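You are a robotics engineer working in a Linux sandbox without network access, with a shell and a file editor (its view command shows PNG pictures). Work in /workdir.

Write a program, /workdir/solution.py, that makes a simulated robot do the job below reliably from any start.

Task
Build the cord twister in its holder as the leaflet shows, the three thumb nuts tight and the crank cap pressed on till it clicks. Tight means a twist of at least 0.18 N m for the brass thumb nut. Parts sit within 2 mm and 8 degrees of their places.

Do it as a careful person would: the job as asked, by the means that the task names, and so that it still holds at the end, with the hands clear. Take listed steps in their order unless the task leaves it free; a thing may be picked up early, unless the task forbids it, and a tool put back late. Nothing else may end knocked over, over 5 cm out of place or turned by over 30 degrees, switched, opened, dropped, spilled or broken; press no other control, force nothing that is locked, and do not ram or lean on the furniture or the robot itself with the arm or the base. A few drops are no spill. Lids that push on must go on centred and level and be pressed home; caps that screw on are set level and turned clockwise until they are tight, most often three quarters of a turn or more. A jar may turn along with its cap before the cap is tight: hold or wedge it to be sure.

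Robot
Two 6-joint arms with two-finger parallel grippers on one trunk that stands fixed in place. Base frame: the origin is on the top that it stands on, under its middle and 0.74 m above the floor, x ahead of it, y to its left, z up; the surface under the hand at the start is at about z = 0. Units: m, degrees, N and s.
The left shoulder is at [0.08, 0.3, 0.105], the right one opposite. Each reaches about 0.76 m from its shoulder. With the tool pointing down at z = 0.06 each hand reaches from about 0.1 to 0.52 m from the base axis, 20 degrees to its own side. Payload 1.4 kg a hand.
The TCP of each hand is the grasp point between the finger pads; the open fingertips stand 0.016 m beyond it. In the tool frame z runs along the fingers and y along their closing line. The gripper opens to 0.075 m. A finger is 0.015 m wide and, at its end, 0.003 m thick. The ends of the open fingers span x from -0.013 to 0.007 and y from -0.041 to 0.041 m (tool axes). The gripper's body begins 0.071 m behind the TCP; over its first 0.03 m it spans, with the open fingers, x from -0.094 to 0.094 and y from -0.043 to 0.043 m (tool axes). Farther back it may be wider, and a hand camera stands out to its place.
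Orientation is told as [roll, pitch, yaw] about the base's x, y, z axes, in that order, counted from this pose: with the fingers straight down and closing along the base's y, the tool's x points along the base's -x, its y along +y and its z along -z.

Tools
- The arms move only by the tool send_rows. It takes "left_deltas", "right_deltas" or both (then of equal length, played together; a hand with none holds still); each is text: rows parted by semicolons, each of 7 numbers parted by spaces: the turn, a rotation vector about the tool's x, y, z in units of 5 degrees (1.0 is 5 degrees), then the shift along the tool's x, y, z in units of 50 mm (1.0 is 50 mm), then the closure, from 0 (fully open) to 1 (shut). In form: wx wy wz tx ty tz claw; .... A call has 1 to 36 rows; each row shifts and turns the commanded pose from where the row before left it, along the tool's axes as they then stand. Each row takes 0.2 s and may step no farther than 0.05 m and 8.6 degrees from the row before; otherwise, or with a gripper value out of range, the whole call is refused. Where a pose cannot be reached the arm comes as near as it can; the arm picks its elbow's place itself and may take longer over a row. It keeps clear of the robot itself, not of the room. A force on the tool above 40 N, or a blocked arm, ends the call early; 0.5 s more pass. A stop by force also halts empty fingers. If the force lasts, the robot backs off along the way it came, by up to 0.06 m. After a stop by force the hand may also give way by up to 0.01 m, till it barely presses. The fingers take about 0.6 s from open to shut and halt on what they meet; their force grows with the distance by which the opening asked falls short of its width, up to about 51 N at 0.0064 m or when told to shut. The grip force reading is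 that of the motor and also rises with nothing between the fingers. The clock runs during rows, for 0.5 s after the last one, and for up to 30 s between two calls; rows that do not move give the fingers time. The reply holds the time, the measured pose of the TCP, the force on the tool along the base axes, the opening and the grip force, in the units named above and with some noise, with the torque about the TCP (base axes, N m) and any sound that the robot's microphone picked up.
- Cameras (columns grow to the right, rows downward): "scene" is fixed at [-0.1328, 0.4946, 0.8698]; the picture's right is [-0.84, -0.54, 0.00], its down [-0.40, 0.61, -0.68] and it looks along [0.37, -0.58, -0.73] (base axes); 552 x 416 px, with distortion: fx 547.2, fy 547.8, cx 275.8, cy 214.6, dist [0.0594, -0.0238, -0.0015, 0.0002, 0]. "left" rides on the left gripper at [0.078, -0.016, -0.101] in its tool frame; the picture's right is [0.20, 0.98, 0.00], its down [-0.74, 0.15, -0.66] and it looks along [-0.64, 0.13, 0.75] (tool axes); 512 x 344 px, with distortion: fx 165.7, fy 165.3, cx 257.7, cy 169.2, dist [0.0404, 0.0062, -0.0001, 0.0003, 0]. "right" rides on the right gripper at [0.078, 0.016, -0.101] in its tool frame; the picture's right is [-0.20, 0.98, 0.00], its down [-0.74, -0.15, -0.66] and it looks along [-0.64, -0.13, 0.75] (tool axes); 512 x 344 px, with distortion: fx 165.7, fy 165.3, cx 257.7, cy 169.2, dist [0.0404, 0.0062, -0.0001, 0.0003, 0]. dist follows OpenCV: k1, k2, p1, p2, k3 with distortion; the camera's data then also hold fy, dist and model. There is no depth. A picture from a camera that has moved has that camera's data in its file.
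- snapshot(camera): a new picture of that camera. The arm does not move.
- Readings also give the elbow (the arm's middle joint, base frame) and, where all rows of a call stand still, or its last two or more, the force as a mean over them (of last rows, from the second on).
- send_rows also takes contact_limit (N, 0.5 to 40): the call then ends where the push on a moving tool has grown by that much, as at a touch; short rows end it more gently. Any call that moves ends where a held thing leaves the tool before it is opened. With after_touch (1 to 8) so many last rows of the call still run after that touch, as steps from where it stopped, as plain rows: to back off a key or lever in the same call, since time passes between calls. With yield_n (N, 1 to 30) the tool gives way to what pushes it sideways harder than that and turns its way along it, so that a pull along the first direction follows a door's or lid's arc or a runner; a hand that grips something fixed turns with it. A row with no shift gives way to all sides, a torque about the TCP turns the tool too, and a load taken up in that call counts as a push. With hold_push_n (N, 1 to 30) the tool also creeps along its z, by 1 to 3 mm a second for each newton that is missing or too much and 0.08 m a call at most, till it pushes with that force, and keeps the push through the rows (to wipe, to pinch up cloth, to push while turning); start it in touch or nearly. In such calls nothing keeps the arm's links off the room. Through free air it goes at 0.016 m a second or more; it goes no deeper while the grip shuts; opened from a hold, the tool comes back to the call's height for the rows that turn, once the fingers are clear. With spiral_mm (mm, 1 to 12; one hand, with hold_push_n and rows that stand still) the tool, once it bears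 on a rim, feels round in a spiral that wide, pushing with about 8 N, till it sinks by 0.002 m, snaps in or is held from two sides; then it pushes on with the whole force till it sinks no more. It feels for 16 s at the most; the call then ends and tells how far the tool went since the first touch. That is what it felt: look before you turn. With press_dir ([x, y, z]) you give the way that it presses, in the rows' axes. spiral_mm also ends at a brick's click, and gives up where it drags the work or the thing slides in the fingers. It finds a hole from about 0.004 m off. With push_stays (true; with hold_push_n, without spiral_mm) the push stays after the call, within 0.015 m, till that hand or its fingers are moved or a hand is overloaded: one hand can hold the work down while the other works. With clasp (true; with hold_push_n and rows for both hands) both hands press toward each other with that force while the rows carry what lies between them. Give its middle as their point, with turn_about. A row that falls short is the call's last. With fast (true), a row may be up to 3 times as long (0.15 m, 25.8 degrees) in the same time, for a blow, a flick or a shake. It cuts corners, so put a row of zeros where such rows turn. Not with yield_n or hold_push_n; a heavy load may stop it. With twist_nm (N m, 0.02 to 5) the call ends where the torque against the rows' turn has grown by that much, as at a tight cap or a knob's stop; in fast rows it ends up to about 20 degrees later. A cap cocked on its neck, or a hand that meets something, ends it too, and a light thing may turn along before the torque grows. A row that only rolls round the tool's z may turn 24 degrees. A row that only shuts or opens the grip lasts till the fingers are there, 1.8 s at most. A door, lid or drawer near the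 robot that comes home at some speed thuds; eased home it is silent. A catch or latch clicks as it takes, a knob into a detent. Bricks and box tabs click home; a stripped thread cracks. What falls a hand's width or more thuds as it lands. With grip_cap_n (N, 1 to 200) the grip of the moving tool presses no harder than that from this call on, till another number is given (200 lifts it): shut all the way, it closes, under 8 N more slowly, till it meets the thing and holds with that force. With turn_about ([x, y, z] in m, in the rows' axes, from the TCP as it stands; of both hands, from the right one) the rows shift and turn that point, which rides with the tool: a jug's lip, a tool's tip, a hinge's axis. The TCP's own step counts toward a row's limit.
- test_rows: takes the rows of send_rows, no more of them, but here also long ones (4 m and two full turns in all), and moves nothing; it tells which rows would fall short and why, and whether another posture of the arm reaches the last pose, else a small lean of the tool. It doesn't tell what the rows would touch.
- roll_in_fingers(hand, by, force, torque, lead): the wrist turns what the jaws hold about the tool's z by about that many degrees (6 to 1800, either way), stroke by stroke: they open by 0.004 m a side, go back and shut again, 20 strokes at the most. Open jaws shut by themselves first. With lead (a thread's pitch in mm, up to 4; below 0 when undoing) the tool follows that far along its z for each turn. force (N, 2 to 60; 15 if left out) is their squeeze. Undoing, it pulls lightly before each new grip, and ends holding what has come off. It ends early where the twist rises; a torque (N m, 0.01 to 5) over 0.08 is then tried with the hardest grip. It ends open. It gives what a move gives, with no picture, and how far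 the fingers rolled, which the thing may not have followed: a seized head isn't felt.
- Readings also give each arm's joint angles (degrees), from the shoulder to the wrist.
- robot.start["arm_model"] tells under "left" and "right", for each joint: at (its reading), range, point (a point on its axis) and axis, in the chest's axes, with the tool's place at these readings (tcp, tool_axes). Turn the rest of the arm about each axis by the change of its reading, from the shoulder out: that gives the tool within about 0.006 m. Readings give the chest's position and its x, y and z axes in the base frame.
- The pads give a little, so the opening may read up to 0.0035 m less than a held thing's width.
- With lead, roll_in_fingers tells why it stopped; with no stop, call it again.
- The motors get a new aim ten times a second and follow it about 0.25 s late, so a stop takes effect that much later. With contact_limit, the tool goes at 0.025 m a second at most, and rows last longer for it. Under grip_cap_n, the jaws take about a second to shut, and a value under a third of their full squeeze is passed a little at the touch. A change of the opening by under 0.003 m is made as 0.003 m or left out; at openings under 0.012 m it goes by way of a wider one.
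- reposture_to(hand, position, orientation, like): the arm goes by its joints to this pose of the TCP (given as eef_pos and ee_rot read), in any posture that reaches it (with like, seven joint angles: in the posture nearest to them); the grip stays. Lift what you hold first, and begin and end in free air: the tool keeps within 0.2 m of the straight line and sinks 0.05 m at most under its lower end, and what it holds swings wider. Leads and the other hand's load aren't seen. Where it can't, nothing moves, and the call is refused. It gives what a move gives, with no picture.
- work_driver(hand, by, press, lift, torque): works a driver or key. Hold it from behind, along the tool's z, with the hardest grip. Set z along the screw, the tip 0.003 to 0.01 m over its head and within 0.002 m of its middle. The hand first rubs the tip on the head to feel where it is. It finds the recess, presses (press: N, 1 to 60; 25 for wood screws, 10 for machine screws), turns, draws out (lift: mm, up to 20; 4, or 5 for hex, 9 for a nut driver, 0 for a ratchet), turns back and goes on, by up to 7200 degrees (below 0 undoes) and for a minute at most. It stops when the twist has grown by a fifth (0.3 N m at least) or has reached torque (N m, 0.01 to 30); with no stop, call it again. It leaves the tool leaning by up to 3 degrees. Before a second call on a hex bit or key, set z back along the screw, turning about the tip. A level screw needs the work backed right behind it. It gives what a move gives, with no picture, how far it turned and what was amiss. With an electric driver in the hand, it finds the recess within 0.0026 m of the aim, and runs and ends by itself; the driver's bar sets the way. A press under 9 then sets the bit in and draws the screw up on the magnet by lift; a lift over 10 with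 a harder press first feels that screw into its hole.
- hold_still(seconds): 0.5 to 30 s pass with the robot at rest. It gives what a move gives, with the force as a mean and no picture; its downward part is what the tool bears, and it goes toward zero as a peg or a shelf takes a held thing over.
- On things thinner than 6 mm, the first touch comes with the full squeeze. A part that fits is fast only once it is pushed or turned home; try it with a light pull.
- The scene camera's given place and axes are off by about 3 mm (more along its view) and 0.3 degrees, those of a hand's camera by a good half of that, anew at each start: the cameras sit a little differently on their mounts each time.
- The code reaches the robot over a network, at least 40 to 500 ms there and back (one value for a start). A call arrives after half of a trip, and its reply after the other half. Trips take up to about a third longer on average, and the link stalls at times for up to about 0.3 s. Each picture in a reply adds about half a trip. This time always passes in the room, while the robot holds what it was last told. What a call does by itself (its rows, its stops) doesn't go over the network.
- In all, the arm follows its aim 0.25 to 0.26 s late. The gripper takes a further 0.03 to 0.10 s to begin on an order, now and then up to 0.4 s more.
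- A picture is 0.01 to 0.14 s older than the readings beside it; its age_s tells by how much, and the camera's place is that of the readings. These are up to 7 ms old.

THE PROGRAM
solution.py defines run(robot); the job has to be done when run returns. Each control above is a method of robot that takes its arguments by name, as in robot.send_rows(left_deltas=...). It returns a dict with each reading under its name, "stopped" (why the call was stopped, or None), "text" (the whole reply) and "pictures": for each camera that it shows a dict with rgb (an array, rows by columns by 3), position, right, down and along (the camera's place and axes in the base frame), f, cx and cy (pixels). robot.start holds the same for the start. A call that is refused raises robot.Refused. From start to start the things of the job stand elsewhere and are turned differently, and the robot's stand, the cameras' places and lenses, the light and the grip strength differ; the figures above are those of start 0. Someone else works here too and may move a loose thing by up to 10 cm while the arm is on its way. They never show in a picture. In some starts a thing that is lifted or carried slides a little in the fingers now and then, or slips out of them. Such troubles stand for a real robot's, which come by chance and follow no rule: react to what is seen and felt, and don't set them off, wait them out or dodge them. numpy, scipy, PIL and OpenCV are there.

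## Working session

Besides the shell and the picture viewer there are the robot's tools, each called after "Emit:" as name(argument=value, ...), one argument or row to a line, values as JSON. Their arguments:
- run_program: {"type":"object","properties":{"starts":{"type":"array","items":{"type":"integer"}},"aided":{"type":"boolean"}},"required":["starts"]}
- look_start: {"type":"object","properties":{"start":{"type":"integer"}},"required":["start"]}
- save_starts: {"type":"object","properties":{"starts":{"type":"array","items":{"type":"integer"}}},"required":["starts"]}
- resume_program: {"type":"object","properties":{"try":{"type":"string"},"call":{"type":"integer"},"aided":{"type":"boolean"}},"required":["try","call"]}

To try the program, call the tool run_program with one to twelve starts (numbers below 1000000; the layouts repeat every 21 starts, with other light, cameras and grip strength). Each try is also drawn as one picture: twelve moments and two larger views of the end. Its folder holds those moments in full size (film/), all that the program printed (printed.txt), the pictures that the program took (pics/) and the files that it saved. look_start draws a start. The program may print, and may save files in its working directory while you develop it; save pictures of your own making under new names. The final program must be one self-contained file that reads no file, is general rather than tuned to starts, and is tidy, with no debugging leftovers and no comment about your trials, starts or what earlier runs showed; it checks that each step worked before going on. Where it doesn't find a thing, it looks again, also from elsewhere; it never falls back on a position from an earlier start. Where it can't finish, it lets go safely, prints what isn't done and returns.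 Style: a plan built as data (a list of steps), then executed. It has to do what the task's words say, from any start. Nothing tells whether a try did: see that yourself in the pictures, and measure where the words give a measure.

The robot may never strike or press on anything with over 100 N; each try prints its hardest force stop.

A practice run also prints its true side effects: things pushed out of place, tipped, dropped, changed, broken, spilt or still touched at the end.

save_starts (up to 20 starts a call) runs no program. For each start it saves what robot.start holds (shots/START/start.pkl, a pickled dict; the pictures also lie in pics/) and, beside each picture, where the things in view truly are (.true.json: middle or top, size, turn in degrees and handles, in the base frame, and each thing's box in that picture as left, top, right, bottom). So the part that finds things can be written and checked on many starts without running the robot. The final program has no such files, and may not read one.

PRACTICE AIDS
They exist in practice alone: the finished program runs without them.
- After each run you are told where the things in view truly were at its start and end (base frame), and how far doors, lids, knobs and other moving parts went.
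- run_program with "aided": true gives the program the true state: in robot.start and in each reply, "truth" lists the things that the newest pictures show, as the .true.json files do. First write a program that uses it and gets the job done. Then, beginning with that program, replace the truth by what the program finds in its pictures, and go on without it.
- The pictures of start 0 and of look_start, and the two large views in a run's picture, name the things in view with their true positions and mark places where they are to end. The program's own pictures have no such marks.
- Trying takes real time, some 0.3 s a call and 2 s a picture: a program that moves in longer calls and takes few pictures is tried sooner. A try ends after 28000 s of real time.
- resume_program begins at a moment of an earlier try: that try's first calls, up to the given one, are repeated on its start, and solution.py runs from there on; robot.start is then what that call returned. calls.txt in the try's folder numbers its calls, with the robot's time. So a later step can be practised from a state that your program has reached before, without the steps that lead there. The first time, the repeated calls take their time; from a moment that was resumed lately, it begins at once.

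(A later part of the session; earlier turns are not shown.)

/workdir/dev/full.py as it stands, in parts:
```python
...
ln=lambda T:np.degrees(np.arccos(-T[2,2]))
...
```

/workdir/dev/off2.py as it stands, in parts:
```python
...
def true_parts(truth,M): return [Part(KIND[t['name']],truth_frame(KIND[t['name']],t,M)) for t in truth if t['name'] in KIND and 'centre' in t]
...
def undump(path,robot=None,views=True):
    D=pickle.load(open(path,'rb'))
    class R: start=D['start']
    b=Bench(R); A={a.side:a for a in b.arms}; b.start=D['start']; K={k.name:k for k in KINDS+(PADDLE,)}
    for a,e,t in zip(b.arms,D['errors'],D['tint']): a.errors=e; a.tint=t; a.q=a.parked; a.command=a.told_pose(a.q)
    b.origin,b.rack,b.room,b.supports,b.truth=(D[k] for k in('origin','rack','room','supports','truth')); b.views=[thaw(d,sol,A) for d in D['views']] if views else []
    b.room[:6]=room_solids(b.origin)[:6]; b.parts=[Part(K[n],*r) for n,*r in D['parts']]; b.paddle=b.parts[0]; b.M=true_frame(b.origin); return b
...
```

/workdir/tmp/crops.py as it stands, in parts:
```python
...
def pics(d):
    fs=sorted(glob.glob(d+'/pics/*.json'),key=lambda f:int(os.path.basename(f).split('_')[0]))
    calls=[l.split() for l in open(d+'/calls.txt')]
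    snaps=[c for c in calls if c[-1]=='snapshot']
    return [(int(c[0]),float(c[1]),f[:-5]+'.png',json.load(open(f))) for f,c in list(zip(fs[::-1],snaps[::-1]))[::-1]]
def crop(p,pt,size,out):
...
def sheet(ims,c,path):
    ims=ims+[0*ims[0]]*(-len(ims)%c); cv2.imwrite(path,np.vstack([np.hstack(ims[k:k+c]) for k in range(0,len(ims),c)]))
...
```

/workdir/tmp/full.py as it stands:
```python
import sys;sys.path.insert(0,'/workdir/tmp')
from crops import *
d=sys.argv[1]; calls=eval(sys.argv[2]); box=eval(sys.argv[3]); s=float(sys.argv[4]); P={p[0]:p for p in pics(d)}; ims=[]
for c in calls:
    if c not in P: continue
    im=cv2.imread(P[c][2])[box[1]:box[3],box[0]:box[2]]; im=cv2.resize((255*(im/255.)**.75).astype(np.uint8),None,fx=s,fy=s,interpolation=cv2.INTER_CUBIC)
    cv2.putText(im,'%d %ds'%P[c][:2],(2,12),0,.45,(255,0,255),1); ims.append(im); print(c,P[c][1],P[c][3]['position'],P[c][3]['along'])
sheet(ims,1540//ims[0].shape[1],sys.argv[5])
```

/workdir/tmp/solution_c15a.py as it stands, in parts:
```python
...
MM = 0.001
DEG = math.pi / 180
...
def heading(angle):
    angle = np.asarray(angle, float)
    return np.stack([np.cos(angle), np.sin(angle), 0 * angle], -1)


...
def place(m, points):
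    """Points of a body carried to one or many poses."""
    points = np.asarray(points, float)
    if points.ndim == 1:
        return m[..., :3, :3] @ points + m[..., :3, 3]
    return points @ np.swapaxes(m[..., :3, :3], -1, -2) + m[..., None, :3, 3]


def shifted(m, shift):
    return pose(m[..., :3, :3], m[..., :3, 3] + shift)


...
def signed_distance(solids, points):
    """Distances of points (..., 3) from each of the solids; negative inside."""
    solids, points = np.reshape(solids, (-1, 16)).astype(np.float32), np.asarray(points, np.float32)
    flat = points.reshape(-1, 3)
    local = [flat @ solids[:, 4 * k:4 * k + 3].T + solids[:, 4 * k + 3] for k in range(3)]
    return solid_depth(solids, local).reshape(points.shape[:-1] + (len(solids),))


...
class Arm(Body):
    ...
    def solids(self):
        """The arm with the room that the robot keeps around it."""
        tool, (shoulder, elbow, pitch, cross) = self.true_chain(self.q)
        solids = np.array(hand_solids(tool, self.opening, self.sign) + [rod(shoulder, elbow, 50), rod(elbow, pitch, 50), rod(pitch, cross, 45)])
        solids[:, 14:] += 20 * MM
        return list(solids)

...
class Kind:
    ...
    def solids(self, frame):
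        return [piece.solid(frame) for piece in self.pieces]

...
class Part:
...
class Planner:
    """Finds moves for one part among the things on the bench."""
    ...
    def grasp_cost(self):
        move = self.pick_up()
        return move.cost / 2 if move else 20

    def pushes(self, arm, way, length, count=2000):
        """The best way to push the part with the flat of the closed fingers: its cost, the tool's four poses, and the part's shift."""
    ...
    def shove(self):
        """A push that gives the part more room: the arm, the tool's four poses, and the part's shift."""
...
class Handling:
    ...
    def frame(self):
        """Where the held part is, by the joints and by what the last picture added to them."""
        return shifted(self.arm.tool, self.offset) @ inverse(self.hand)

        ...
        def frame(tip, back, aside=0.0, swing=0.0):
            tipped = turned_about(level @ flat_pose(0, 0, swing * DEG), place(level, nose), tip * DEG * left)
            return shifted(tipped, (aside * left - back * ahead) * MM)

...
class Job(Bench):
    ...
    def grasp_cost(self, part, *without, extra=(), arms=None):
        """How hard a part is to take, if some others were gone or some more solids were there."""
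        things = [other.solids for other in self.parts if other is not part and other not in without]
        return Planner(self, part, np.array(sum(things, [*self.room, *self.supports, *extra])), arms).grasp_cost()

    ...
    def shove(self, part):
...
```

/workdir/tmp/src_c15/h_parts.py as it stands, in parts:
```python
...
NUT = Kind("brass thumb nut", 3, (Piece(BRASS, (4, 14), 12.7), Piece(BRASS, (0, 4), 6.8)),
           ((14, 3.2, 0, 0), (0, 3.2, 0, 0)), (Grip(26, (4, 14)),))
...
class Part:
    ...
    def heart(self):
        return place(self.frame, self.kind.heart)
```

View /workdir/tmp/a.png

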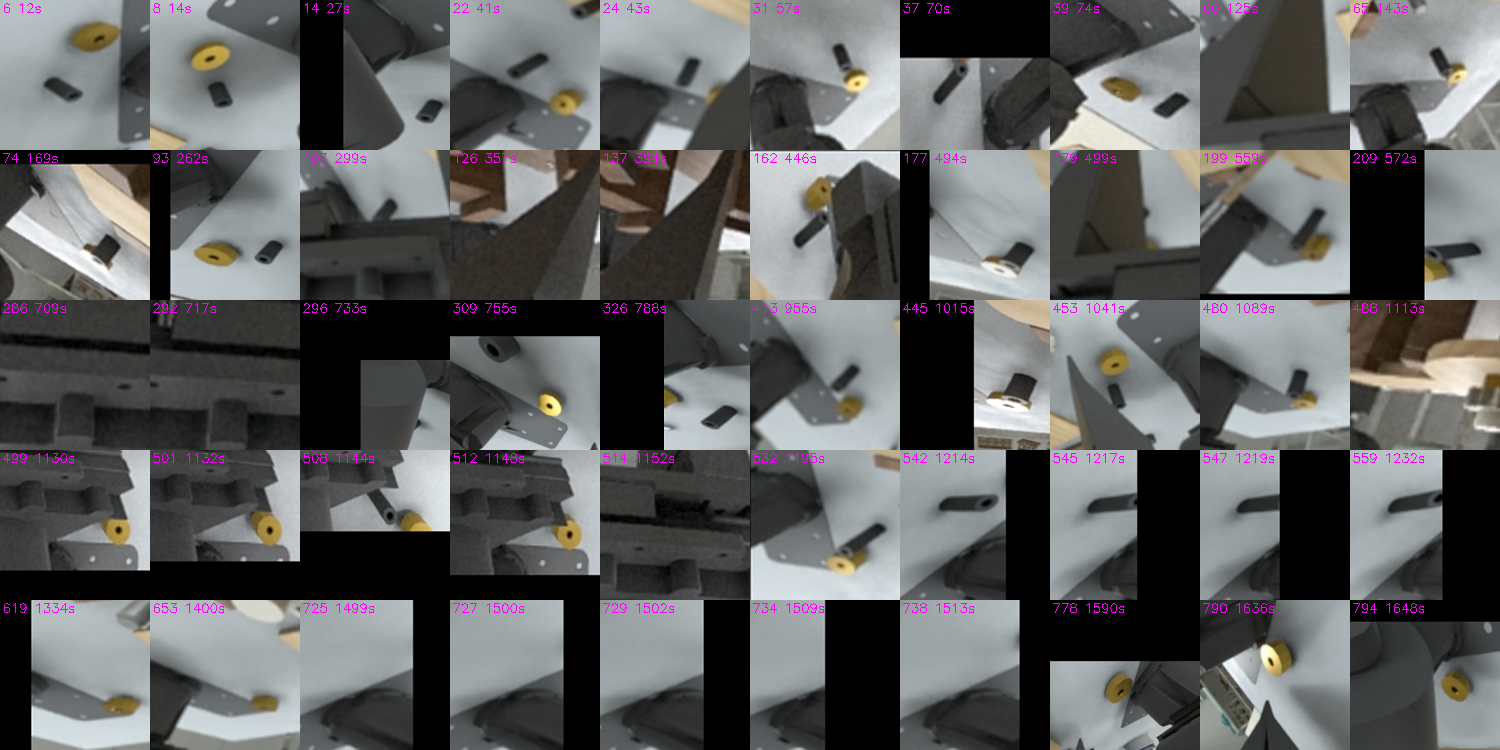

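```bash
cd /workdir; grep -rl "tighten" runs/*/ --include=*.txt --include=*.log 2>/dev/null | tr '\n' ' '; echo; grep -rh "  tighten" runs/*/ --include=*.txt --include=*.log 2>/dev/null | cut -c1-230 | head -90; ls runs | tr '\n' ' '
```

```text
runs/040_start35/out.txt runs/043_start56/out.txt runs/043_start65/out.txt runs/043_start66/out.txt runs/043_start73/out.txt runs/045_start101/out.txt runs/045_start85/out.txt runs/045_start88/out.txt runs/045_start89/out.txt runs/045_start90/out.txt runs/045_start93/out.txt runs/045_start94/out.txt runs/045_start95/out.txt runs/045_start97/out.txt runs/046_start93/out.txt runs/047_start105/out.txt runs/047_start108/out.txt runs/047_start112/out.txt runs/047_start113/out.txt runs/047_start117/out.txt runs/047_start119/out.txt runs/047_start121/out.txt runs/047_start124/out.txt runs/047_start125/out.txt 
 705 1180.0   tighten False free0.06 -119 [0.06]
 823 1434.5   tighten True free0.09 -36 [-0.05, 0.14, 0.17, 0.22, 0.23, 0.32, 0.39, 0.41]
 903 1661.8   tighten True free0.08 -87 [-0.08, 0.1, 0.14, 0.2, 0.25, 0.35, 0.36]
 967 1816.9   tighten False free0.09 -198 [0.0, 0.05, 0.07, 0.04, 0.05, 0.1, 0.09, 0.11, 0.08, 0.15, 0.1, 0.05, 0.09, 0.1, 0.08, 0.07, 0.08, 0.08]
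 991 1849.7   tighten False free0.09 -190 [-0.02, 0.05, 0.17, 0.09, 0.12, 0.06, 0.11, 0.1, 0.1, 0.11, 0.1, 0.09, 0.09, 0.18, 0.16, 0.07, 0.13, 0.12]
1019 1917.2   tighten True free0.09 -165 [-0.01, 0.14, 0.13, 0.19, 0.19, 0.41, 0.34, 0.25, 0.42, 0.45]
 399  991.8   tighten False free0.06 -116 [0.41, 0.12, 0.31, 0.19, 0.09, 0.1, 0.1, 0.12, 0.12, 0.08, 0.13, 0.12, 0.12, 0.14, 0.26, 0.15, 0.11, 0.14, 0.17, 0.13, 0.18, 0.12, 0.13, 0.14, 0.11, 0.15, 0.18, 0.21, 0.2]
 305  554.5   tighten True free0.04 -23 [0.31, 0.2, 0.11, 0.17, 0.3, 0.39]
 397  773.8   tighten True free0.02 -19 [0.16, 0.23, 0.35, 0.32, 0.4]
 391  746.1   tighten True free0.07 -26 [0.36, 0.22, 0.22, 0.11, 0.23, 0.38, 0.46]
 418  839.1   tighten True free0.06 -18 [0.11, 0.2, 0.39, 0.5, 0.4]
 462 1021.5   tighten True free0.03 -23 [0.18, 0.22, 0.28, 0.38, 0.36, 0.41]
 748 1513.5   tighten True turns6.5 -41 [0.18, 0.23, 0.2, 0.22, 0.14, 0.12, 0.19, 0.26, 0.32, 0.32, 0.45]
 795 1644.3   tighten True turns6.7 -82 [0.21, 0.2, 0.27, 0.29, 0.2, 0.15, 0.09, 0.23, 0.27, 0.28, 0.39, 0.32, 0.31, 0.26, 0.22, 0.13, 0.12, 0.27, 0.39, 0.38, 0.32]
 826 1748.5   tighten True turns7.0 -33 [0.15, 0.1, 0.21, 0.24, 0.38, 0.3, 0.3, 0.38, 0.4]
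 711 1420.5   tighten True turns6.7 -17 [0.16, 0.29, 0.37, 0.45, 0.35]
 739 1525.3   tighten True turns7.0 -13 [0.25, 0.37, 0.42, 0.38]
 769 1627.6   tighten True turns7.0 -29 [0.07, 0.28, 0.26, 0.24, 0.29, 0.35, 0.39, 0.43]
 661 1289.7   tighten True turns6.7 -13 [0.4, 0.28, 0.37, 0.35]
 707 1387.4   tighten False turns4.7 -207 [0.02, 0.07, 0.01, 0.07, 0.04, 0.06, 0.07, 0.03, 0.06, 0.05, 0.04, 0.05, 0.08, 0.04, 0.06, 0.06, 0.03, 0.07, 0.08, 0.02, 0.03, 0.08, 0.04, 0.05, 0.07, 0.02, 0.08, 0.08]
 723 1426.3   tighten True turns7.0 -45 [0.18, 0.27, 0.32, 0.45, 0.29, 0.27, 0.2, 0.14, 0.2, 0.35, 0.38, 0.58]
 753 1531.2   tighten True turns7.3 -33 [0.2, 0.08, 0.16, 0.21, 0.25, 0.29, 0.33, 0.37, 0.36]
 719 1263.9   tighten True turns6.7 -9 [0.33, 0.4, 0.39]
 752 1372.3   tighten True turns7.0 -29 [0.21, 0.21, 0.24, 0.29, 0.22, 0.38, 0.4, 0.36]
 784 1468.6   tighten True turns7.0 -36 [0.21, 0.17, 0.09, 0.15, 0.24, 0.28, 0.29, 0.38, 0.41, 0.42]
 734 1358.0   tighten False turns5.2 -87 [0.02, 0.06, 0.07, 0.09, 0.07, 0.04, 0.09, 0.11, 0.1, 0.13, 0.14, 0.16, 0.11, 0.08]
 748 1378.2   tighten True turns5.8 -79 [0.08, 0.11, 0.08, 0.09, 0.08, 0.09, 0.11, 0.04, 0.13, 0.08, 0.14, 0.07]
 780 1481.0   tighten True turns7.0 -53 [0.09, 0.06, 0.04, 0.08, 0.1, 0.04, 0.14, 0.43, 0.44, 0.4]
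 811 1579.9   tighten True turns7.0 -37 [0.37, 0.35, 0.26, 0.12, 0.11, 0.14, 0.34, 0.43, 0.35]
 625 1261.0   tighten False turns2.7 -119 [0.04, 0.03, 0.1, 0.07, 0.04, 0.02, 0.03, 0.07, 0.08, 0.08, 0.05, 0.06, 0.06, 0.02, 0.05, 0.07, 0.1]
 642 1290.0   tighten True turns3.3 -103 [0.01, 0.04, 0.06, 0.09, 0.04, -0.02, 0.03, 0.04, 0.05, 0.05, 0.03, 0.1, 0.02, 0.03, 0.08]
 689 1429.9   tighten False turns6.3 -150 [0.05, 0.03, 0.05, 0.08, 0.08, 0.0, 0.06, 0.09, 0.13, 0.06, 0.08, 0.12, 0.12, 0.12, 0.12, 0.12, 0.13, 0.13, 0.07, 0.12, 0.13]
 706 1459.4   tighten True turns7.1 -10 [0.4, 0.4, 0.34]
 728 1504.0   tighten True turns1.8 -55 [0.08, 0.06, 0.08, 0.07, 0.01, 0.04, 0.12, 0.03, 0.1]
 778 1574.6   tighten False turns2.3 -207 [0.09, 0.08, 0.03, 0.09, 0.04, 0.04, 0.06, 0.08, 0.03, 0.07, 0.05, 0.06, 0.05, 0.08, 0.07, 0.09, 0.17, 0.17, 0.16, 0.27, 0.29, 0.31, 0.33, 0.31, 0.26, 0.32, 0.25, 0.21, 0.13, 0.17, 0.18, 0
 804 1623.6   tighten True turns4.1 -145 [0.02, 0.03, 0.08, 0.04, 0.09, 0.06, 0.08, 0.11, 0.04, 0.05, 0.07, 0.04, 0.01, 0.05, 0.09, 0.03, 0.12, 0.23, 0.27, 0.33, 0.29, 0.39, 0.42]
 611 1060.6   tighten True turns7.0 -178 [0.3, 0.28, 0.13, 0.07, 0.11, 0.09, 0.07, 0.11, 0.06, 0.19, 0.09, 0.14, 0.11, 0.12, 0.17, 0.18, 0.18, 0.22, 0.23, 0.25, 0.25, 0.28, 0.16, 0.13, 0.21, 0.21, 0.22, 0.17, 0.19, 0.19, 0.22, 0.2
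 644 1166.2   tighten True turns7.0 -41 [0.23, 0.27, 0.31, 0.31, 0.26, 0.17, 0.17, 0.12, 0.41, 0.35, 0.44]
 671 1264.2   tighten True turns7.3 -23 [0.18, 0.27, 0.33, 0.34, 0.19, 0.32]
 829 1472.3   tighten True turns6.7 -9 [0.37, 0.42, 0.36]
 884 1549.8   tighten False turns1.2 -207 [0.07, 0.11, 0.09, 0.11, 0.08, 0.12, 0.07, 0.08, 0.06, 0.09, 0.06, 0.1, 0.03, 0.02, 0.03, 0.09, 0.08, 0.08, 0.13, 0.08, 0.1, 0.18, 0.24, 0.19, 0.22, 0.21, 0.17, 0.09, 0.18, 0.17, 0.18, 0.1
 922 1602.1   tighten False turns2.3 -207 [0.02, 0.02, 0.07, 0.03, 0.03, 0.03, 0.05, 0.04, 0.04, 0.06, 0.07, 0.02, 0.06, 0.04, 0.05, 0.05, 0.08, 0.1, 0.07, 0.09, 0.05, 0.07, 0.06, 0.04, 0.05, 0.07, 0.03, 0.05]
 958 1678.8   tighten True turns7.0 -181 [0.04, 0.02, 0.05, 0.0, -0.03, 0.01, 0.04, 0.06, 0.04, 0.06, 0.05, 0.08, 0.06, 0.07, 0.07, 0.04, 0.06, 0.03, 0.08, 0.11, 0.14, 0.18, 0.21, 0.27, 0.29, 0.45, 0.45, 0.42]
 986 1775.3   tighten True turns7.0 -21 [0.18, 0.25, 0.23, 0.34, 0.42, 0.4]
 825 1596.7   tighten True turns6.7 -9 [0.37, 0.41, 0.48]
 858 1694.9   tighten True turns7.0 -40 [0.21, 0.25, 0.4, 0.4, 0.14, 0.16, 0.13, 0.29, 0.33, 0.43, 0.43]
 885 1787.1   tighten True turns7.0 -17 [0.17, 0.27, 0.44, 0.46, 0.47]
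 645 1322.8   tighten True turns6.5 -22 [0.13, 0.21, 0.26, 0.47, 0.34, 0.41]
 653 1335.3   tighten True turns6.7 -25 [0.2, 0.25, 0.17, 0.32, 0.22, 0.38, 0.43]
 707 1478.0   tighten True turns6.5 -45 [0.19, 0.41, 0.32, 0.3, 0.22, 0.16, 0.17, 0.29, 0.26, 0.42, 0.5, 0.45]
 713 1487.8   tighten True turns6.7 -17 [0.13, 0.25, 0.35, 0.49, 0.39]
 760 1615.5   tighten True turns6.5 -33 [0.2, 0.16, 0.21, 0.27, 0.36, 0.31, 0.33, 0.27, 0.4]
 765 1623.8   tighten True turns6.7 -13 [0.28, 0.43, 0.47, 0.43]
 772 1602.9   tighten True turns6.5 -29 [0.16, 0.2, 0.24, 0.24, 0.29, 0.32, 0.39, 0.4]
 776 1608.6   tighten True turns6.7 -10 [0.32, 0.37, 0.32]
 820 1715.1   tighten True turns6.5 -29 [0.13, 0.15, 0.16, 0.24, 0.29, 0.37, 0.34, 0.37]
 833 1730.5   tighten False turns6.7 -46 [0.33, 0.46, 0.31, 0.16, 0.13, 0.18, 0.24, 0.3, 0.37, 0.33, 0.08, 0.16]
 845 1745.2   tighten False turns7.0 -43 [0.31, 0.4, 0.37, 0.29, 0.25, 0.23, 0.14, 0.24, 0.34, 0.3, 0.0]
 850 1752.3   tighten True turns7.2 -13 [0.26, 0.49, 0.4, 0.34]
 855 1758.8   tighten True turns7.5 -13 [0.2, 0.44, 0.41, 0.43]
 898 1864.7   tighten True turns6.5 -25 [0.12, 0.18, 0.19, 0.23, 0.44, 0.37, 0.34]
 908 1876.8   tighten True turns6.7 -32 [0.37, 0.37, 0.23, 0.17, 0.1, 0.16, 0.32, 0.39, 0.39]
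 771 1417.7   tighten True turns6.5 -24 [0.18, 0.25, 0.24, 0.3, 0.37, 0.33, 0.39]
 781 1430.5   tighten True turns6.7 -33 [0.24, 0.25, 0.2, 0.13, 0.12, 0.24, 0.37, 0.34, 0.45]
 820 1532.8   tighten True turns6.5 -17 [0.17, 0.28, 0.36, 0.36, 0.4]
 828 1542.9   tighten True turns6.7 -25 [0.16, 0.13, 0.17, 0.28, 0.39, 0.34, 0.33]
 904 1689.5   tighten True turns6.5 -173 [0.16, 0.16, 0.22, 0.24, 0.19, 0.13, 0.15, 0.26, 0.25, 0.28, 0.35, 0.29, 0.31, 0.26, 0.21, 0.17, 0.21, 0.24, 0.4, 0.24, 0.44, 0.29, 0.18, 0.04, 0.16, 0.29, 0.34, 0.34, 0.27, 0.24, 0.17, 0.1
 923 1713.7   tighten False turns6.7 -70 [0.14, 0.15, 0.18, 0.27, 0.41, 0.36, 0.29, 0.26, 0.2, 0.07, 0.15, 0.28, 0.36, 0.33, 0.24, 0.23, 0.23, 0.09]
 931 1724.7   tighten True turns7.0 -24 [0.19, 0.21, 0.16, 0.22, 0.33, 0.44, 0.33]
 949 1746.5   tighten False turns7.2 -70 [0.23, 0.16, 0.12, 0.18, 0.31, 0.37, 0.23, 0.28, 0.23, 0.15, 0.11, 0.12, 0.34, 0.36, 0.26, 0.26, 0.04]
 966 1767.5   tighten True turns7.5 -61 [0.21, 0.29, 0.16, 0.18, 0.25, 0.28, 0.25, 0.31, 0.26, 0.21, 0.13, 0.17, 0.27, 0.37, 0.38, 0.32]
 985 1790.5   tighten False turns7.7 -70 [0.36, 0.28, 0.11, 0.14, 0.22, 0.29, 0.38, 0.32, 0.3, 0.24, 0.15, 0.15, 0.23, 0.38, 0.38, 0.31, 0.29, 0.26]
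 995 1803.8   tighten True turns8.0 -33 [0.18, 0.26, 0.21, 0.08, 0.21, 0.28, 0.36, 0.36, 0.33]
1013 1825.7   tighten True turns8.2 -65 [0.34, 0.3, 0.25, 0.18, 0.16, 0.26, 0.36, 0.33, 0.31, 0.24, 0.23, 0.13, 0.2, 0.27, 0.39, 0.36, 0.33]
 750 1493.3   tighten True turns6.5 -29 [0.08, 0.19, 0.18, 0.21, 0.27, 0.35, 0.35, 0.37]
 761 1505.9   tighten True turns6.7 -37 [0.28, 0.29, 0.26, 0.24, 0.12, 0.13, 0.23, 0.37, 0.39, 0.34]
 805 1610.7   tighten True turns6.5 -29 [0.13, 0.12, 0.24, 0.24, 0.29, 0.36, 0.41, 0.49]
 815 1622.4   tighten True turns6.7 -33 [0.21, 0.33, 0.17, 0.21, 0.14, 0.14, 0.39, 0.5, 0.39]
 858 1726.1   tighten True turns6.5 -34 [0.15, 0.11, 0.11, 0.19, 0.23, 0.27, 0.34, 0.34, 0.44]
 862 1732.1   tighten True turns6.7 -9 [0.32, 0.45, 0.41]
 754 1395.0   tighten True turns6.5 -21 [0.25, 0.24, 0.3, 0.47, 0.39, 0.42]
 763 1405.6   tighten True turns6.7 -30 [0.26, 0.18, 0.12, 0.13, 0.24, 0.4, 0.34, 0.47]
 808 1510.5   tighten True turns6.5 -29 [0.14, 0.11, 0.27, 0.22, 0.24, 0.34, 0.45, 0.41]
 837 1545.2   tighten True turns7.0 -9 [0.34, 0.43, 0.38]
 841 1550.4   tighten True turns7.2 -9 [0.44, 0.47, 0.4]
 886 1653.6   tighten True turns6.5 -33 [0.16, 0.21, 0.11, 0.15, 0.17, 0.25, 0.32, 0.37, 0.36]
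 891 1660.2   tighten True turns6.7 -12 [0.23, 0.36, 0.45, 0.47]
 723 1274.2   tighten True turns6.5 -18 [0.14, 0.25, 0.36, 0.36, 0.39]
 731 1283.4   tighten True turns6.7 -25 [0.23, 0.19, 0.13, 0.21, 0.35, 0.44, 0.44]
 769 1382.3   tighten True turns6.5 -13 [0.26, 0.32, 0.4, 0.36]
002_start20 003_start2 004_start2 004_start5 004_start8 005_start2 005_start23 005_start26 005_start29 005_start5 005_start8 006_start8 007_start0 007_start1 007_start3 007_start4 007_start6 007_start7 008_start10 008_start11 008_start12 008_start13 008_start14 008_start2 008_start3 008_start9 009_start10 009_start13 009_start2 010_start2 011_start2 012_start2 013_start2 014_start2 015_start2 016_start2 017_start2 018_start2 019_start2 020_start2 021_start2 022_start2 023_start2 024_start2 025_start2 026_start2 027_start2 028_start2 029_start2 030_start2 031_start2 032_start2 033_start2 034_start2 035_start2 036_start2 037_start2 038_start2 039_start35 040_start35 041_start25 041_start27 041_start32 041_start33 041_start36 041_start37 041_start38 041_start39 041_start40 041_start41 041_start47 041_start50 042_start42 042_start43 042_start44 042_start45 042_start49 042_start51 042_start52 043_start56 043_start57 043_start58 043_start60 043_start61 043_start62 043_start65 043_start66 043_start73 044_start25 044_start27 044_start32 044_start33 044_start58 044_start60 044_start61 044_start62 045_start101 045_start85 045_start88 045_start89 045_start90 045_start93 045_start94 045_start95 045_start96 045_start97 046_start93 047_start105 047_start107 047_start108 047_start112 047_start113 047_start117 047_start119 047_start120 047_start121 047_start123 047_start124 047_start125 048_start127 048_start128 048_start130 048_start131 048_start132 048_start135 048_start136 048_start137 048_start139 048_start141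 048_start143 048_start144 049_start126 049_start129 049_start133 049_start134 049_start138 049_start140 049_start142 049_start145 049_start146 049_start151 049_start153 049_start159 050_start140 051_start147 051_start148 051_start149 051_start156 051_start158 051_start160 051_start161 051_start162 051_start163 051_start165 051_start167 051_start182 052_start177 052_start178 052_start179 052_start180 052_start181 052_start183 052_start184 052_start185 052_start186 052_start187 052_start188 052_start189 
```

```bash
cd /workdir; sed -n '716,795p' runs/052_start183/calls.txt | awk '{printf "%s:%s%s ", $1,$2,($4=="snapshot"?"S":"")}'; echo; python3 - <<'EOF'
import sys; sys.path.insert(0,'tmp')
from crops import *
P=[p for p in pics('runs/052_start183') if p[1]>1395]
ims=[]
for p in P:
    i=crop(p,(0.117,-0.335,0.008),0.2,187)
    if i is not None and (p[1]>1514 or p[1]<1402): ims.append(i); print(p[0],p[1],p[2][-14:],p[3]['position'])
sheet(ims,8,'tmp/a.png')
EOF
grep -n "class Part" -A22 src/*.py
```

```text
716:1487.3S 717:1489.0 718:1490.4 719:1491.4 720:1492.3 721:1493.3 722:1494.5 723:1496.1 724:1498.7 725:1499.0S 726:1500.5 727:1500.7S 728:1502.1 729:1502.3S 730:1505.2 731:1505.5S 732:1507.5 733:1509.1 734:1509.3S 735:1510.5 736:1511.7 737:1513.4 738:1513.7S 739:1518.0 740:1519.2 741:1520.2 742:1521.2 743:1522.3 744:1522.6S 745:1524.1 746:1525.5 747:1526.5 748:1527.7 749:1528.6 750:1529.8 751:1531.6 752:1534.6 753:1534.9S 754:1536.5 755:1536.8S 756:1538.3 757:1538.5S 758:1541.4 759:1541.7S 760:1543.6 761:1545.0 762:1545.5S 763:1546.7 764:1547.8 765:1549.3 766:1549.5S 767:1563.9 768:1565.1 769:1569.1 770:1571.1 771:1572.1 772:1573.0 773:1576.8 774:1578.5 775:1582.6 776:1582.9S 777:1589.8 778:1590.2S 779:1607.4 780:1608.4 781:1613.5 782:1615.4 783:1616.4 784:1617.3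 785:1621.1 786:1622.9 787:1628.1 788:1628.3S 789:1636.5 790:1636.7S 791:1642.5 792:1642.8S 793:1648.6 794:1648.8S 795:1682.0 
653 1400.3 /708_right.png [0.4, -0.1367, 0.1535]
776 1582.9 /834_right.png [0.1588, -0.2736, 0.1169]
778 1590.2 /836_right.png [0.1859, -0.4064, 0.0891]
790 1636.7 /848_right.png [0.1523, -0.2022, 0.0803]
792 1642.8 /850_right.png [0.2607, -0.257, 0.1047]
794 1648.8 /853_right.png [0.0435, -0.2038, 0.1516]
src/h_parts.py:142:class Part:
src/h_parts.py-143-    kind: Kind
src/h_parts.py-144-    frame: np.ndarray
src/h_parts.py-145-    score: float = 1.0
src/h_parts.py-146-    seated: bool = False
src/h_parts.py-147-    inspected: bool = False
src/h_parts.py-148-    confirmed: bool = False
src/h_parts.py-149-    turns: float = 0.0
src/h_parts.py-150-    relays: int = 0
src/h_parts.py-151-
src/h_parts.py-152-    @property
src/h_parts.py-153-    def solids(self):
src/h_parts.py-154-        return self.kind.solids(self.frame)
src/h_parts.py-155-
src/h_parts.py-156-    @property
src/h_parts.py-157-    def heart(self):
src/h_parts.py-158-        return place(self.frame, self.kind.heart)
```

View /workdir/tmp/a.png

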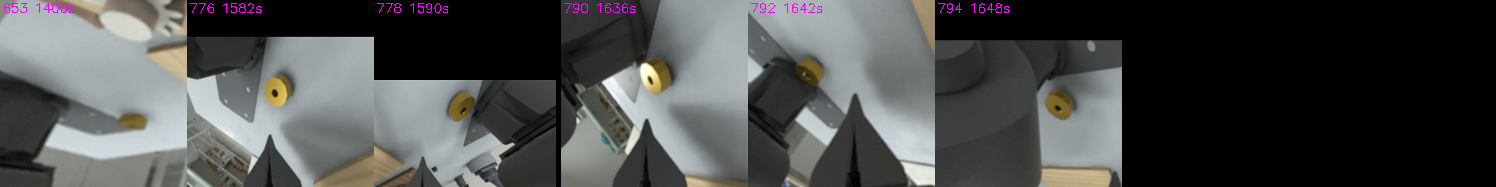

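```bash
cd /workdir; cat > tmp/t158.py <<'EOF'
import sys;sys.path.insert(0,'/workdir/dev')
from full import *
b=undump('/workdir/tmp/bench_36.pkl',views=False); b.__class__=Job
for a in b.arms: a.q=a.parked
print(b.arms[0].foot*1000, b.origin[:3,3]*1000)
T=true_parts(b.truth,b.M); nut=[p for p in T if p.kind is NUT and p.heart[0]<.13][0]; print(nut.heart*1000)
b.parts=[b.paddle,nut]; F0=nut.frame.copy()
for y in range(-400,-290,10):
    row=[]
    for x in range(90,171,10):
        nut.frame=shifted(F0,np.array([x,y,0])*MM-place(F0,NUT.heart)*(1,1,0))
        row.append('%5.1f'%Planner(b,nut).grasp_cost())
    print(y,*row,flush=True)
EOF
time python3 tmp/t158.py; cat src/h_parts.py | sed -n 1,140p | grep -n "NUT" ; grep -n "def hand_pieces" -A32 src/*.py
```

```text
[  60. -300.    0.] [ 348.9 -153.4    0. ]
[ 119.2 -364.9    7.8]
-400  20.0   2.1   0.2   0.1  -0.1  -0.1  -0.1  -0.1  -0.1
-390  20.0  20.0   3.7   0.3   0.5   0.3  -0.1  -0.1  -0.1
-380  20.0  20.0  20.0  20.0   0.1   0.3   0.1  -0.1  -0.1
-370  20.0  20.0  20.0  20.0   0.8   0.1   0.0   0.1  -0.1
-360  20.0  20.0  20.0  20.0   1.0   0.1  -0.1   0.2   0.3
-350  20.0  20.0  20.0  20.0   1.9   0.1  -0.0  -0.1   0.0
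-340  20.0  20.0  20.0  20.0   5.7   0.3   0.0  -0.1  -0.1
-330  20.0  20.0  20.0  20.0  20.0   0.1   0.0   0.3   0.0
-320  20.0  20.0  20.0  20.0  20.0   0.2   0.0  -0.0  -0.1
-310  20.0  20.0  20.0  20.0  20.0   1.5   0.1  -0.0  -0.1
-300  20.0  20.0  20.0  20.0  20.0   1.5   0.0  -0.0  -0.1
127:NUT = Kind("brass thumb nut", 3, (Piece(BRASS, (4, 14), 12.7), Piece(BRASS, (0, 4), 6.8)),
138:KINDS = (BUSH, PINION, DRIVE, SPACER, COVER, NUT, CRANK, CAP)
src/d_shapes.py:87:def hand_pieces(opening, sign):
src/d_shapes.py-88-    """The hand as frustums in the tool frame, each with its sampling step (mm)."""
src/d_shapes.py-89-    half, pieces = opening / 2 / MM, []
src/d_shapes.py-90-    for side in (1, -1):
src/d_shapes.py-91-        levels = [(z, (back, front), (side * half, side * (half + thick))) for z, back, front, thick in FINGER]
src/d_shapes.py-92-        pieces += [(frustum(a, b), step) for a, b, step in zip(levels, levels[1:], (4, 4, 6, 8, 12, 14))]
src/d_shapes.py-93-    for x, y, z in (((-98, 12), (-46, 46), (-92, -60)), ((-76, -12), (-32, 32), (-205, -92)),
src/d_shapes.py-94-                    ((58, 96), (16 * sign - 20, 16 * sign + 20), (-124, -84)), ((-12, 70), (-12, 20), (-135, -100))):
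src/d_shapes.py-95-        pieces.append((frustum((z[0], x, y), (z[1], x, y)), 16))
src/d_shapes.py-96-    return pieces
src/d_shapes.py-97-
src/d_shapes.py-98-
src/d_shapes.py-99-@functools.lru_cache(maxsize=None)
src/d_shapes.py-100-def hand_cloud(opening_mm, sign):
src/d_shapes.py-101-    skins = [(skin(corners, step), (step - 4) * 0.4 * MM) for corners, step in hand_pieces(opening_mm * MM, sign)]
src/d_shapes.py-102-    return Cloud(*joined([(points, np.full(len(points), pad)) for points, pad in skins]))
src/d_shapes.py-103-
src/d_shapes.py-104-
src/d_shapes.py-105-def cover_up(view, outlines, margin):
src/d_shapes.py-106-    """Marks the pixels behind convex point sets as showing nothing of the table."""
src/d_shapes.py-107-    mask = np.zeros(view.open.shape, np.uint8)
src/d_shapes.py-108-    for points in outlines:
src/d_shapes.py-109-        ahead = points[view.local(points)[:, 2] > 0.012]
src/d_shapes.py-110-        if len(ahead) > 2:
src/d_shapes.py-111-            cv2.fillConvexPoly(mask, cv2.convexHull(np.rint(view.project(ahead)).astype(np.int32)), 1)
src/d_shapes.py-112-    view.open &= cv2.dilate(mask, np.ones((2 * margin + 1,) * 2, np.uint8)) == 0
src/d_shapes.py-113-
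src/d_shapes.py-114-
src/d_shapes.py-115-def first_hits(solids, eye, points):
src/d_shapes.py-116-    """Where the sight lines to points first enter each solid: 0 at the eye, 1 at the point, else infinite."""
src/d_shapes.py-117-    solids = np.reshape(solids, (-1, 16))
src/d_shapes.py-118-    frames, radius = solids[:, :12].reshape(-1, 3, 4), solids[:, 15]
src/d_shapes.py-119-    start = frames[:, :, :3] @ eye + frames[:, :, 3]
real	0m28.394s
user	0m28.124s
sys	0m0.136s
```

```bash
cd /workdir; cat > tmp/t159.py <<'EOF'
import sys;sys.path.insert(0,'/workdir/dev')
from full import *
b=undump('/workdir/tmp/bench_36.pkl',views=False); b.__class__=Job
for a in b.arms: a.q=a.parked
T=true_parts(b.truth,b.M); nut=[p for p in T if p.kind is NUT and p.heart[0]<.13][0]
b.parts=[b.paddle,nut]; F0=nut.frame.copy()
for x,y in eval(sys.argv[1]):
    nut.frame=shifted(F0,np.array([x,y,0])*MM-place(F0,NUT.heart)*(1,1,0)); P=Planner(b,nut); print('at',x,y,P.grasp_cost())
    for deg in range(-120,121,10):
        c,tools,sh=P.pushes(b.arms[0],heading(deg*DEG),.05)
        if c<np.inf:
            m=Part(NUT,shifted(nut.frame,sh)); print('  ',deg,'%.1f'%c,sh/MM,'%.1f'%Planner(b,m,P.solids).grasp_cost(),'lean %.0f'%ln(tools[1]))
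    for k in range(3):
        t=time.time(); s=P.shove(); print('  shove',s and s[2]/MM,'%.0fs'%(time.time()-t),flush=True)
EOF
(python3 tmp/t159.py "[(116,-364)]" > tmp/o1.txt 2>&1 &); python3 tmp/t159.py "[(117,-330),(116,-296)]"; sleep 10; cat tmp/o1.txt
```

```text
at 117 -330 20
   -110 11.0 [ -9.5 -26.2  -0. ] 20.0 lean 41
   70 9.3 [16.9 46.3  0. ] 20.0 lean 37
  shove [ 1.2 15.   0. ] 6s
  shove None 4s
  shove [12.2 48.5  0. ] 5s
at 116 -296 20
  shove None 3s
  shove None 3s
  shove None 3s
at 116 -364 20
   -120 10.9 [-11.8 -20.4  -0. ] 20.0 lean 27
   -110 6.8 [-17.1 -47.   -0. ] 0.3 lean 37
   -100 0.6 [ -8.7 -49.2  -0. ] 0.0 lean 32
   -90 -0.6 [  0. -50.  -0.] -0.1 lean 35
   -80 2.7 [  8.7 -49.2  -0. ] -0.1 lean 33
   60 9.9 [16.7 29.   0. ] 3.1 lean 41
   70 4.0 [ 9.7 26.7  0. ] 20.0 lean 35
  shove [  9.1 -49.2   0. ] 6s
  shove [ -4.  -49.8   0. ] 7s
  shove [ -0.7 -50.    0. ] 7s
```

```bash
cd /workdir; cat > tmp/t160.py <<'EOF'
import sys;sys.path.insert(0,'/workdir/dev')
from full import *
b=undump('/workdir/tmp/bench_36.pkl',views=False); b.__class__=Job
for a in b.arms: a.q=a.parked
T=true_parts(b.truth,b.M); nut=[p for p in T if p.kind is NUT and p.heart[0]<.13][0]
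b.parts=[b.paddle,nut]; F0=nut.frame.copy()
print(np.array([signed_distance([s],np.array([.118,-.41,.01])).min() for s in b.solids(nut)]).round(3)*1000)
for y in (-370,-365,-360,-345,-330):
  row=[]
  for x in (110,112,114,116,118,120,122):
    nut.frame=shifted(F0,np.array([x,y,0])*MM-place(F0,NUT.heart)*(1,1,0)); P=Planner(b,nut)
    row.append('/'.join('%4.1f'%P.pushes(b.arms[0],heading(deg*DEG),.05)[0] for deg in (-105,-90,-75)))
  print(y,*row,sep='   ',flush=True)
EOF
python3 tmp/t160.py; grep -n "def room_solids" -A22 src/*.py; grep -n "^FINGER" -A3 src/*.py; for r in 048_start141 051_start162; do python3 tmp/crops.py runs/$r "(0.117,-0.365,0.008)" 0.16 "(0,2700)" 0.25 125 24 tmp/$r.png; done; python3 -c "
import cv2,numpy as np
cv2.imwrite('tmp/a.png',np.vstack([cv2.imread('tmp/%s.png'%r) for r in ('048_start141','051_start162')]))"
```

```text
[664. 608.  76.  22. 385. 362. 412. 783. 626. 633. 742. 767. 156. 426.  10. 400. 320. 328. 268. 202. 255. 111. 217. 193. 184. 387. 387. 432. 534. 280. 265. 396. 334. 314.]
-370    8.0/ 7.6/ inf    6.9/ 3.1/ inf    0.2/ 0.5/ inf    0.3/-2.3/ inf   -0.8/-1.7/ 2.7   -1.0/-2.0/-1.5    1.8/-1.5/-2.2
-365    8.9/ inf/ inf    8.0/ 2.4/ inf    4.4/ 0.6/ inf    0.1/-0.5/ inf    5.9/-2.2/ 3.6   -1.6/ 0.5/ 0.3    2.2/-2.3/ 0.9
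-360    inf/ inf/ inf    inf/ inf/ inf    6.9/ inf/ inf    6.8/ 7.2/ inf    4.5/ 0.7/ 1.7    5.8/ 2.6/ 1.0    6.3/-0.4/-0.0
-345    inf/ inf/ inf    inf/ inf/ inf   13.7/ inf/ inf    inf/ inf/ inf    6.3/ inf/ inf    6.0/ inf/ inf    6.4/ 7.4/ inf
-330    inf/ inf/ inf    inf/ inf/ inf    inf/ inf/ inf   13.3/ inf/ inf    inf/ inf/ inf    6.5/ inf/ inf    8.3/ inf/ inf
src/g_paddle.py:58:def room_solids(frame, leaflet=0):
src/g_paddle.py-59-    """The robot's own stand, the leaflets and the neighbouring kits."""
src/g_paddle.py-60-    leaflets = frame @ LEAFLET
src/g_paddle.py-61-    feet = [solid for y in (300, -300) for solid in (post(WORLD, 48, (0, 140), (60, y)), block(WORLD, (22, 98), (y - 102, y + 102), (0, 8)))]
src/g_paddle.py-62-    return feet + [post(WORLD, 42, (0, 900)), post(WORLD, 65, (0, 50)),
src/g_paddle.py-63-                   block(leaflets, (0, 100), (leaflet - 222, leaflet + 222), (0, 400)), block(leaflets, (0, 100), (410, 900), (0, 400)),
src/g_paddle.py-64-                   block(frame, (-120, 160), (360, 460), (0, 8)), block(frame, (-120, 160), (367, 455), (0, 30)),
src/g_paddle.py-65-                   block(frame, (-110, 165), (476, 900), (0, 60)), block(frame, (-100, 150), (500, 900), (0, 170)),
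src/g_paddle.py-66-                   block(frame, (-130, 300), (-900, -375), (0, 35)), block(frame, (170, 300), (-900, -400), (0, 400))]
src/g_paddle.py-67-
src/g_paddle.py-68-
src/g_paddle.py-69-def paddle_edges(frame):
src/g_paddle.py-70-    """Points and tangents of the edges of the paddle's top; the wood lies to their left."""
src/g_paddle.py-71-    rim = circle(DECK_RADIUS * MM, 90, (0, 0, DECK * MM))
src/g_paddle.py-72-    pieces = [[column[rim[0][:, 0] > -64 * MM] for column in rim]]
src/g_paddle.py-73-    for at, radius in DECK_HOLES:
src/g_paddle.py-74-        points, tangents = circle(radius * MM, 16, np.array([*at, DECK - 0.3]) * MM)
src/g_paddle.py-75-        pieces.append((points, -tangents))
src/g_paddle.py-76-    for side in (1, -1):
src/g_paddle.py-77-        pieces.append(polyline(np.array([(-72, 15 * side, DECK), (-112, 15 * side, DECK)])[::side] * MM, 5 * MM))
src/g_paddle.py-78-    points, tangents = joined(pieces)
src/g_paddle.py-79-    return place(frame, points), tangents @ frame[:3, :3].T
src/g_paddle.py-80-
src/d_shapes.py:82:FINGER = ((16, -6.5, 7.5, 2.5), (7, -12.5, 8, 3.5), (-10, -28, 8, 6.5), (-31, -47, 8, 15),
src/d_shapes.py-83-          (-42, -63, 8.5, 19), (-53, -92, 9, 24), (-70, -96, 9, 26))
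src/d_shapes.py-84-OPEN = 0.075
src/d_shapes.py-85-
10
12
```

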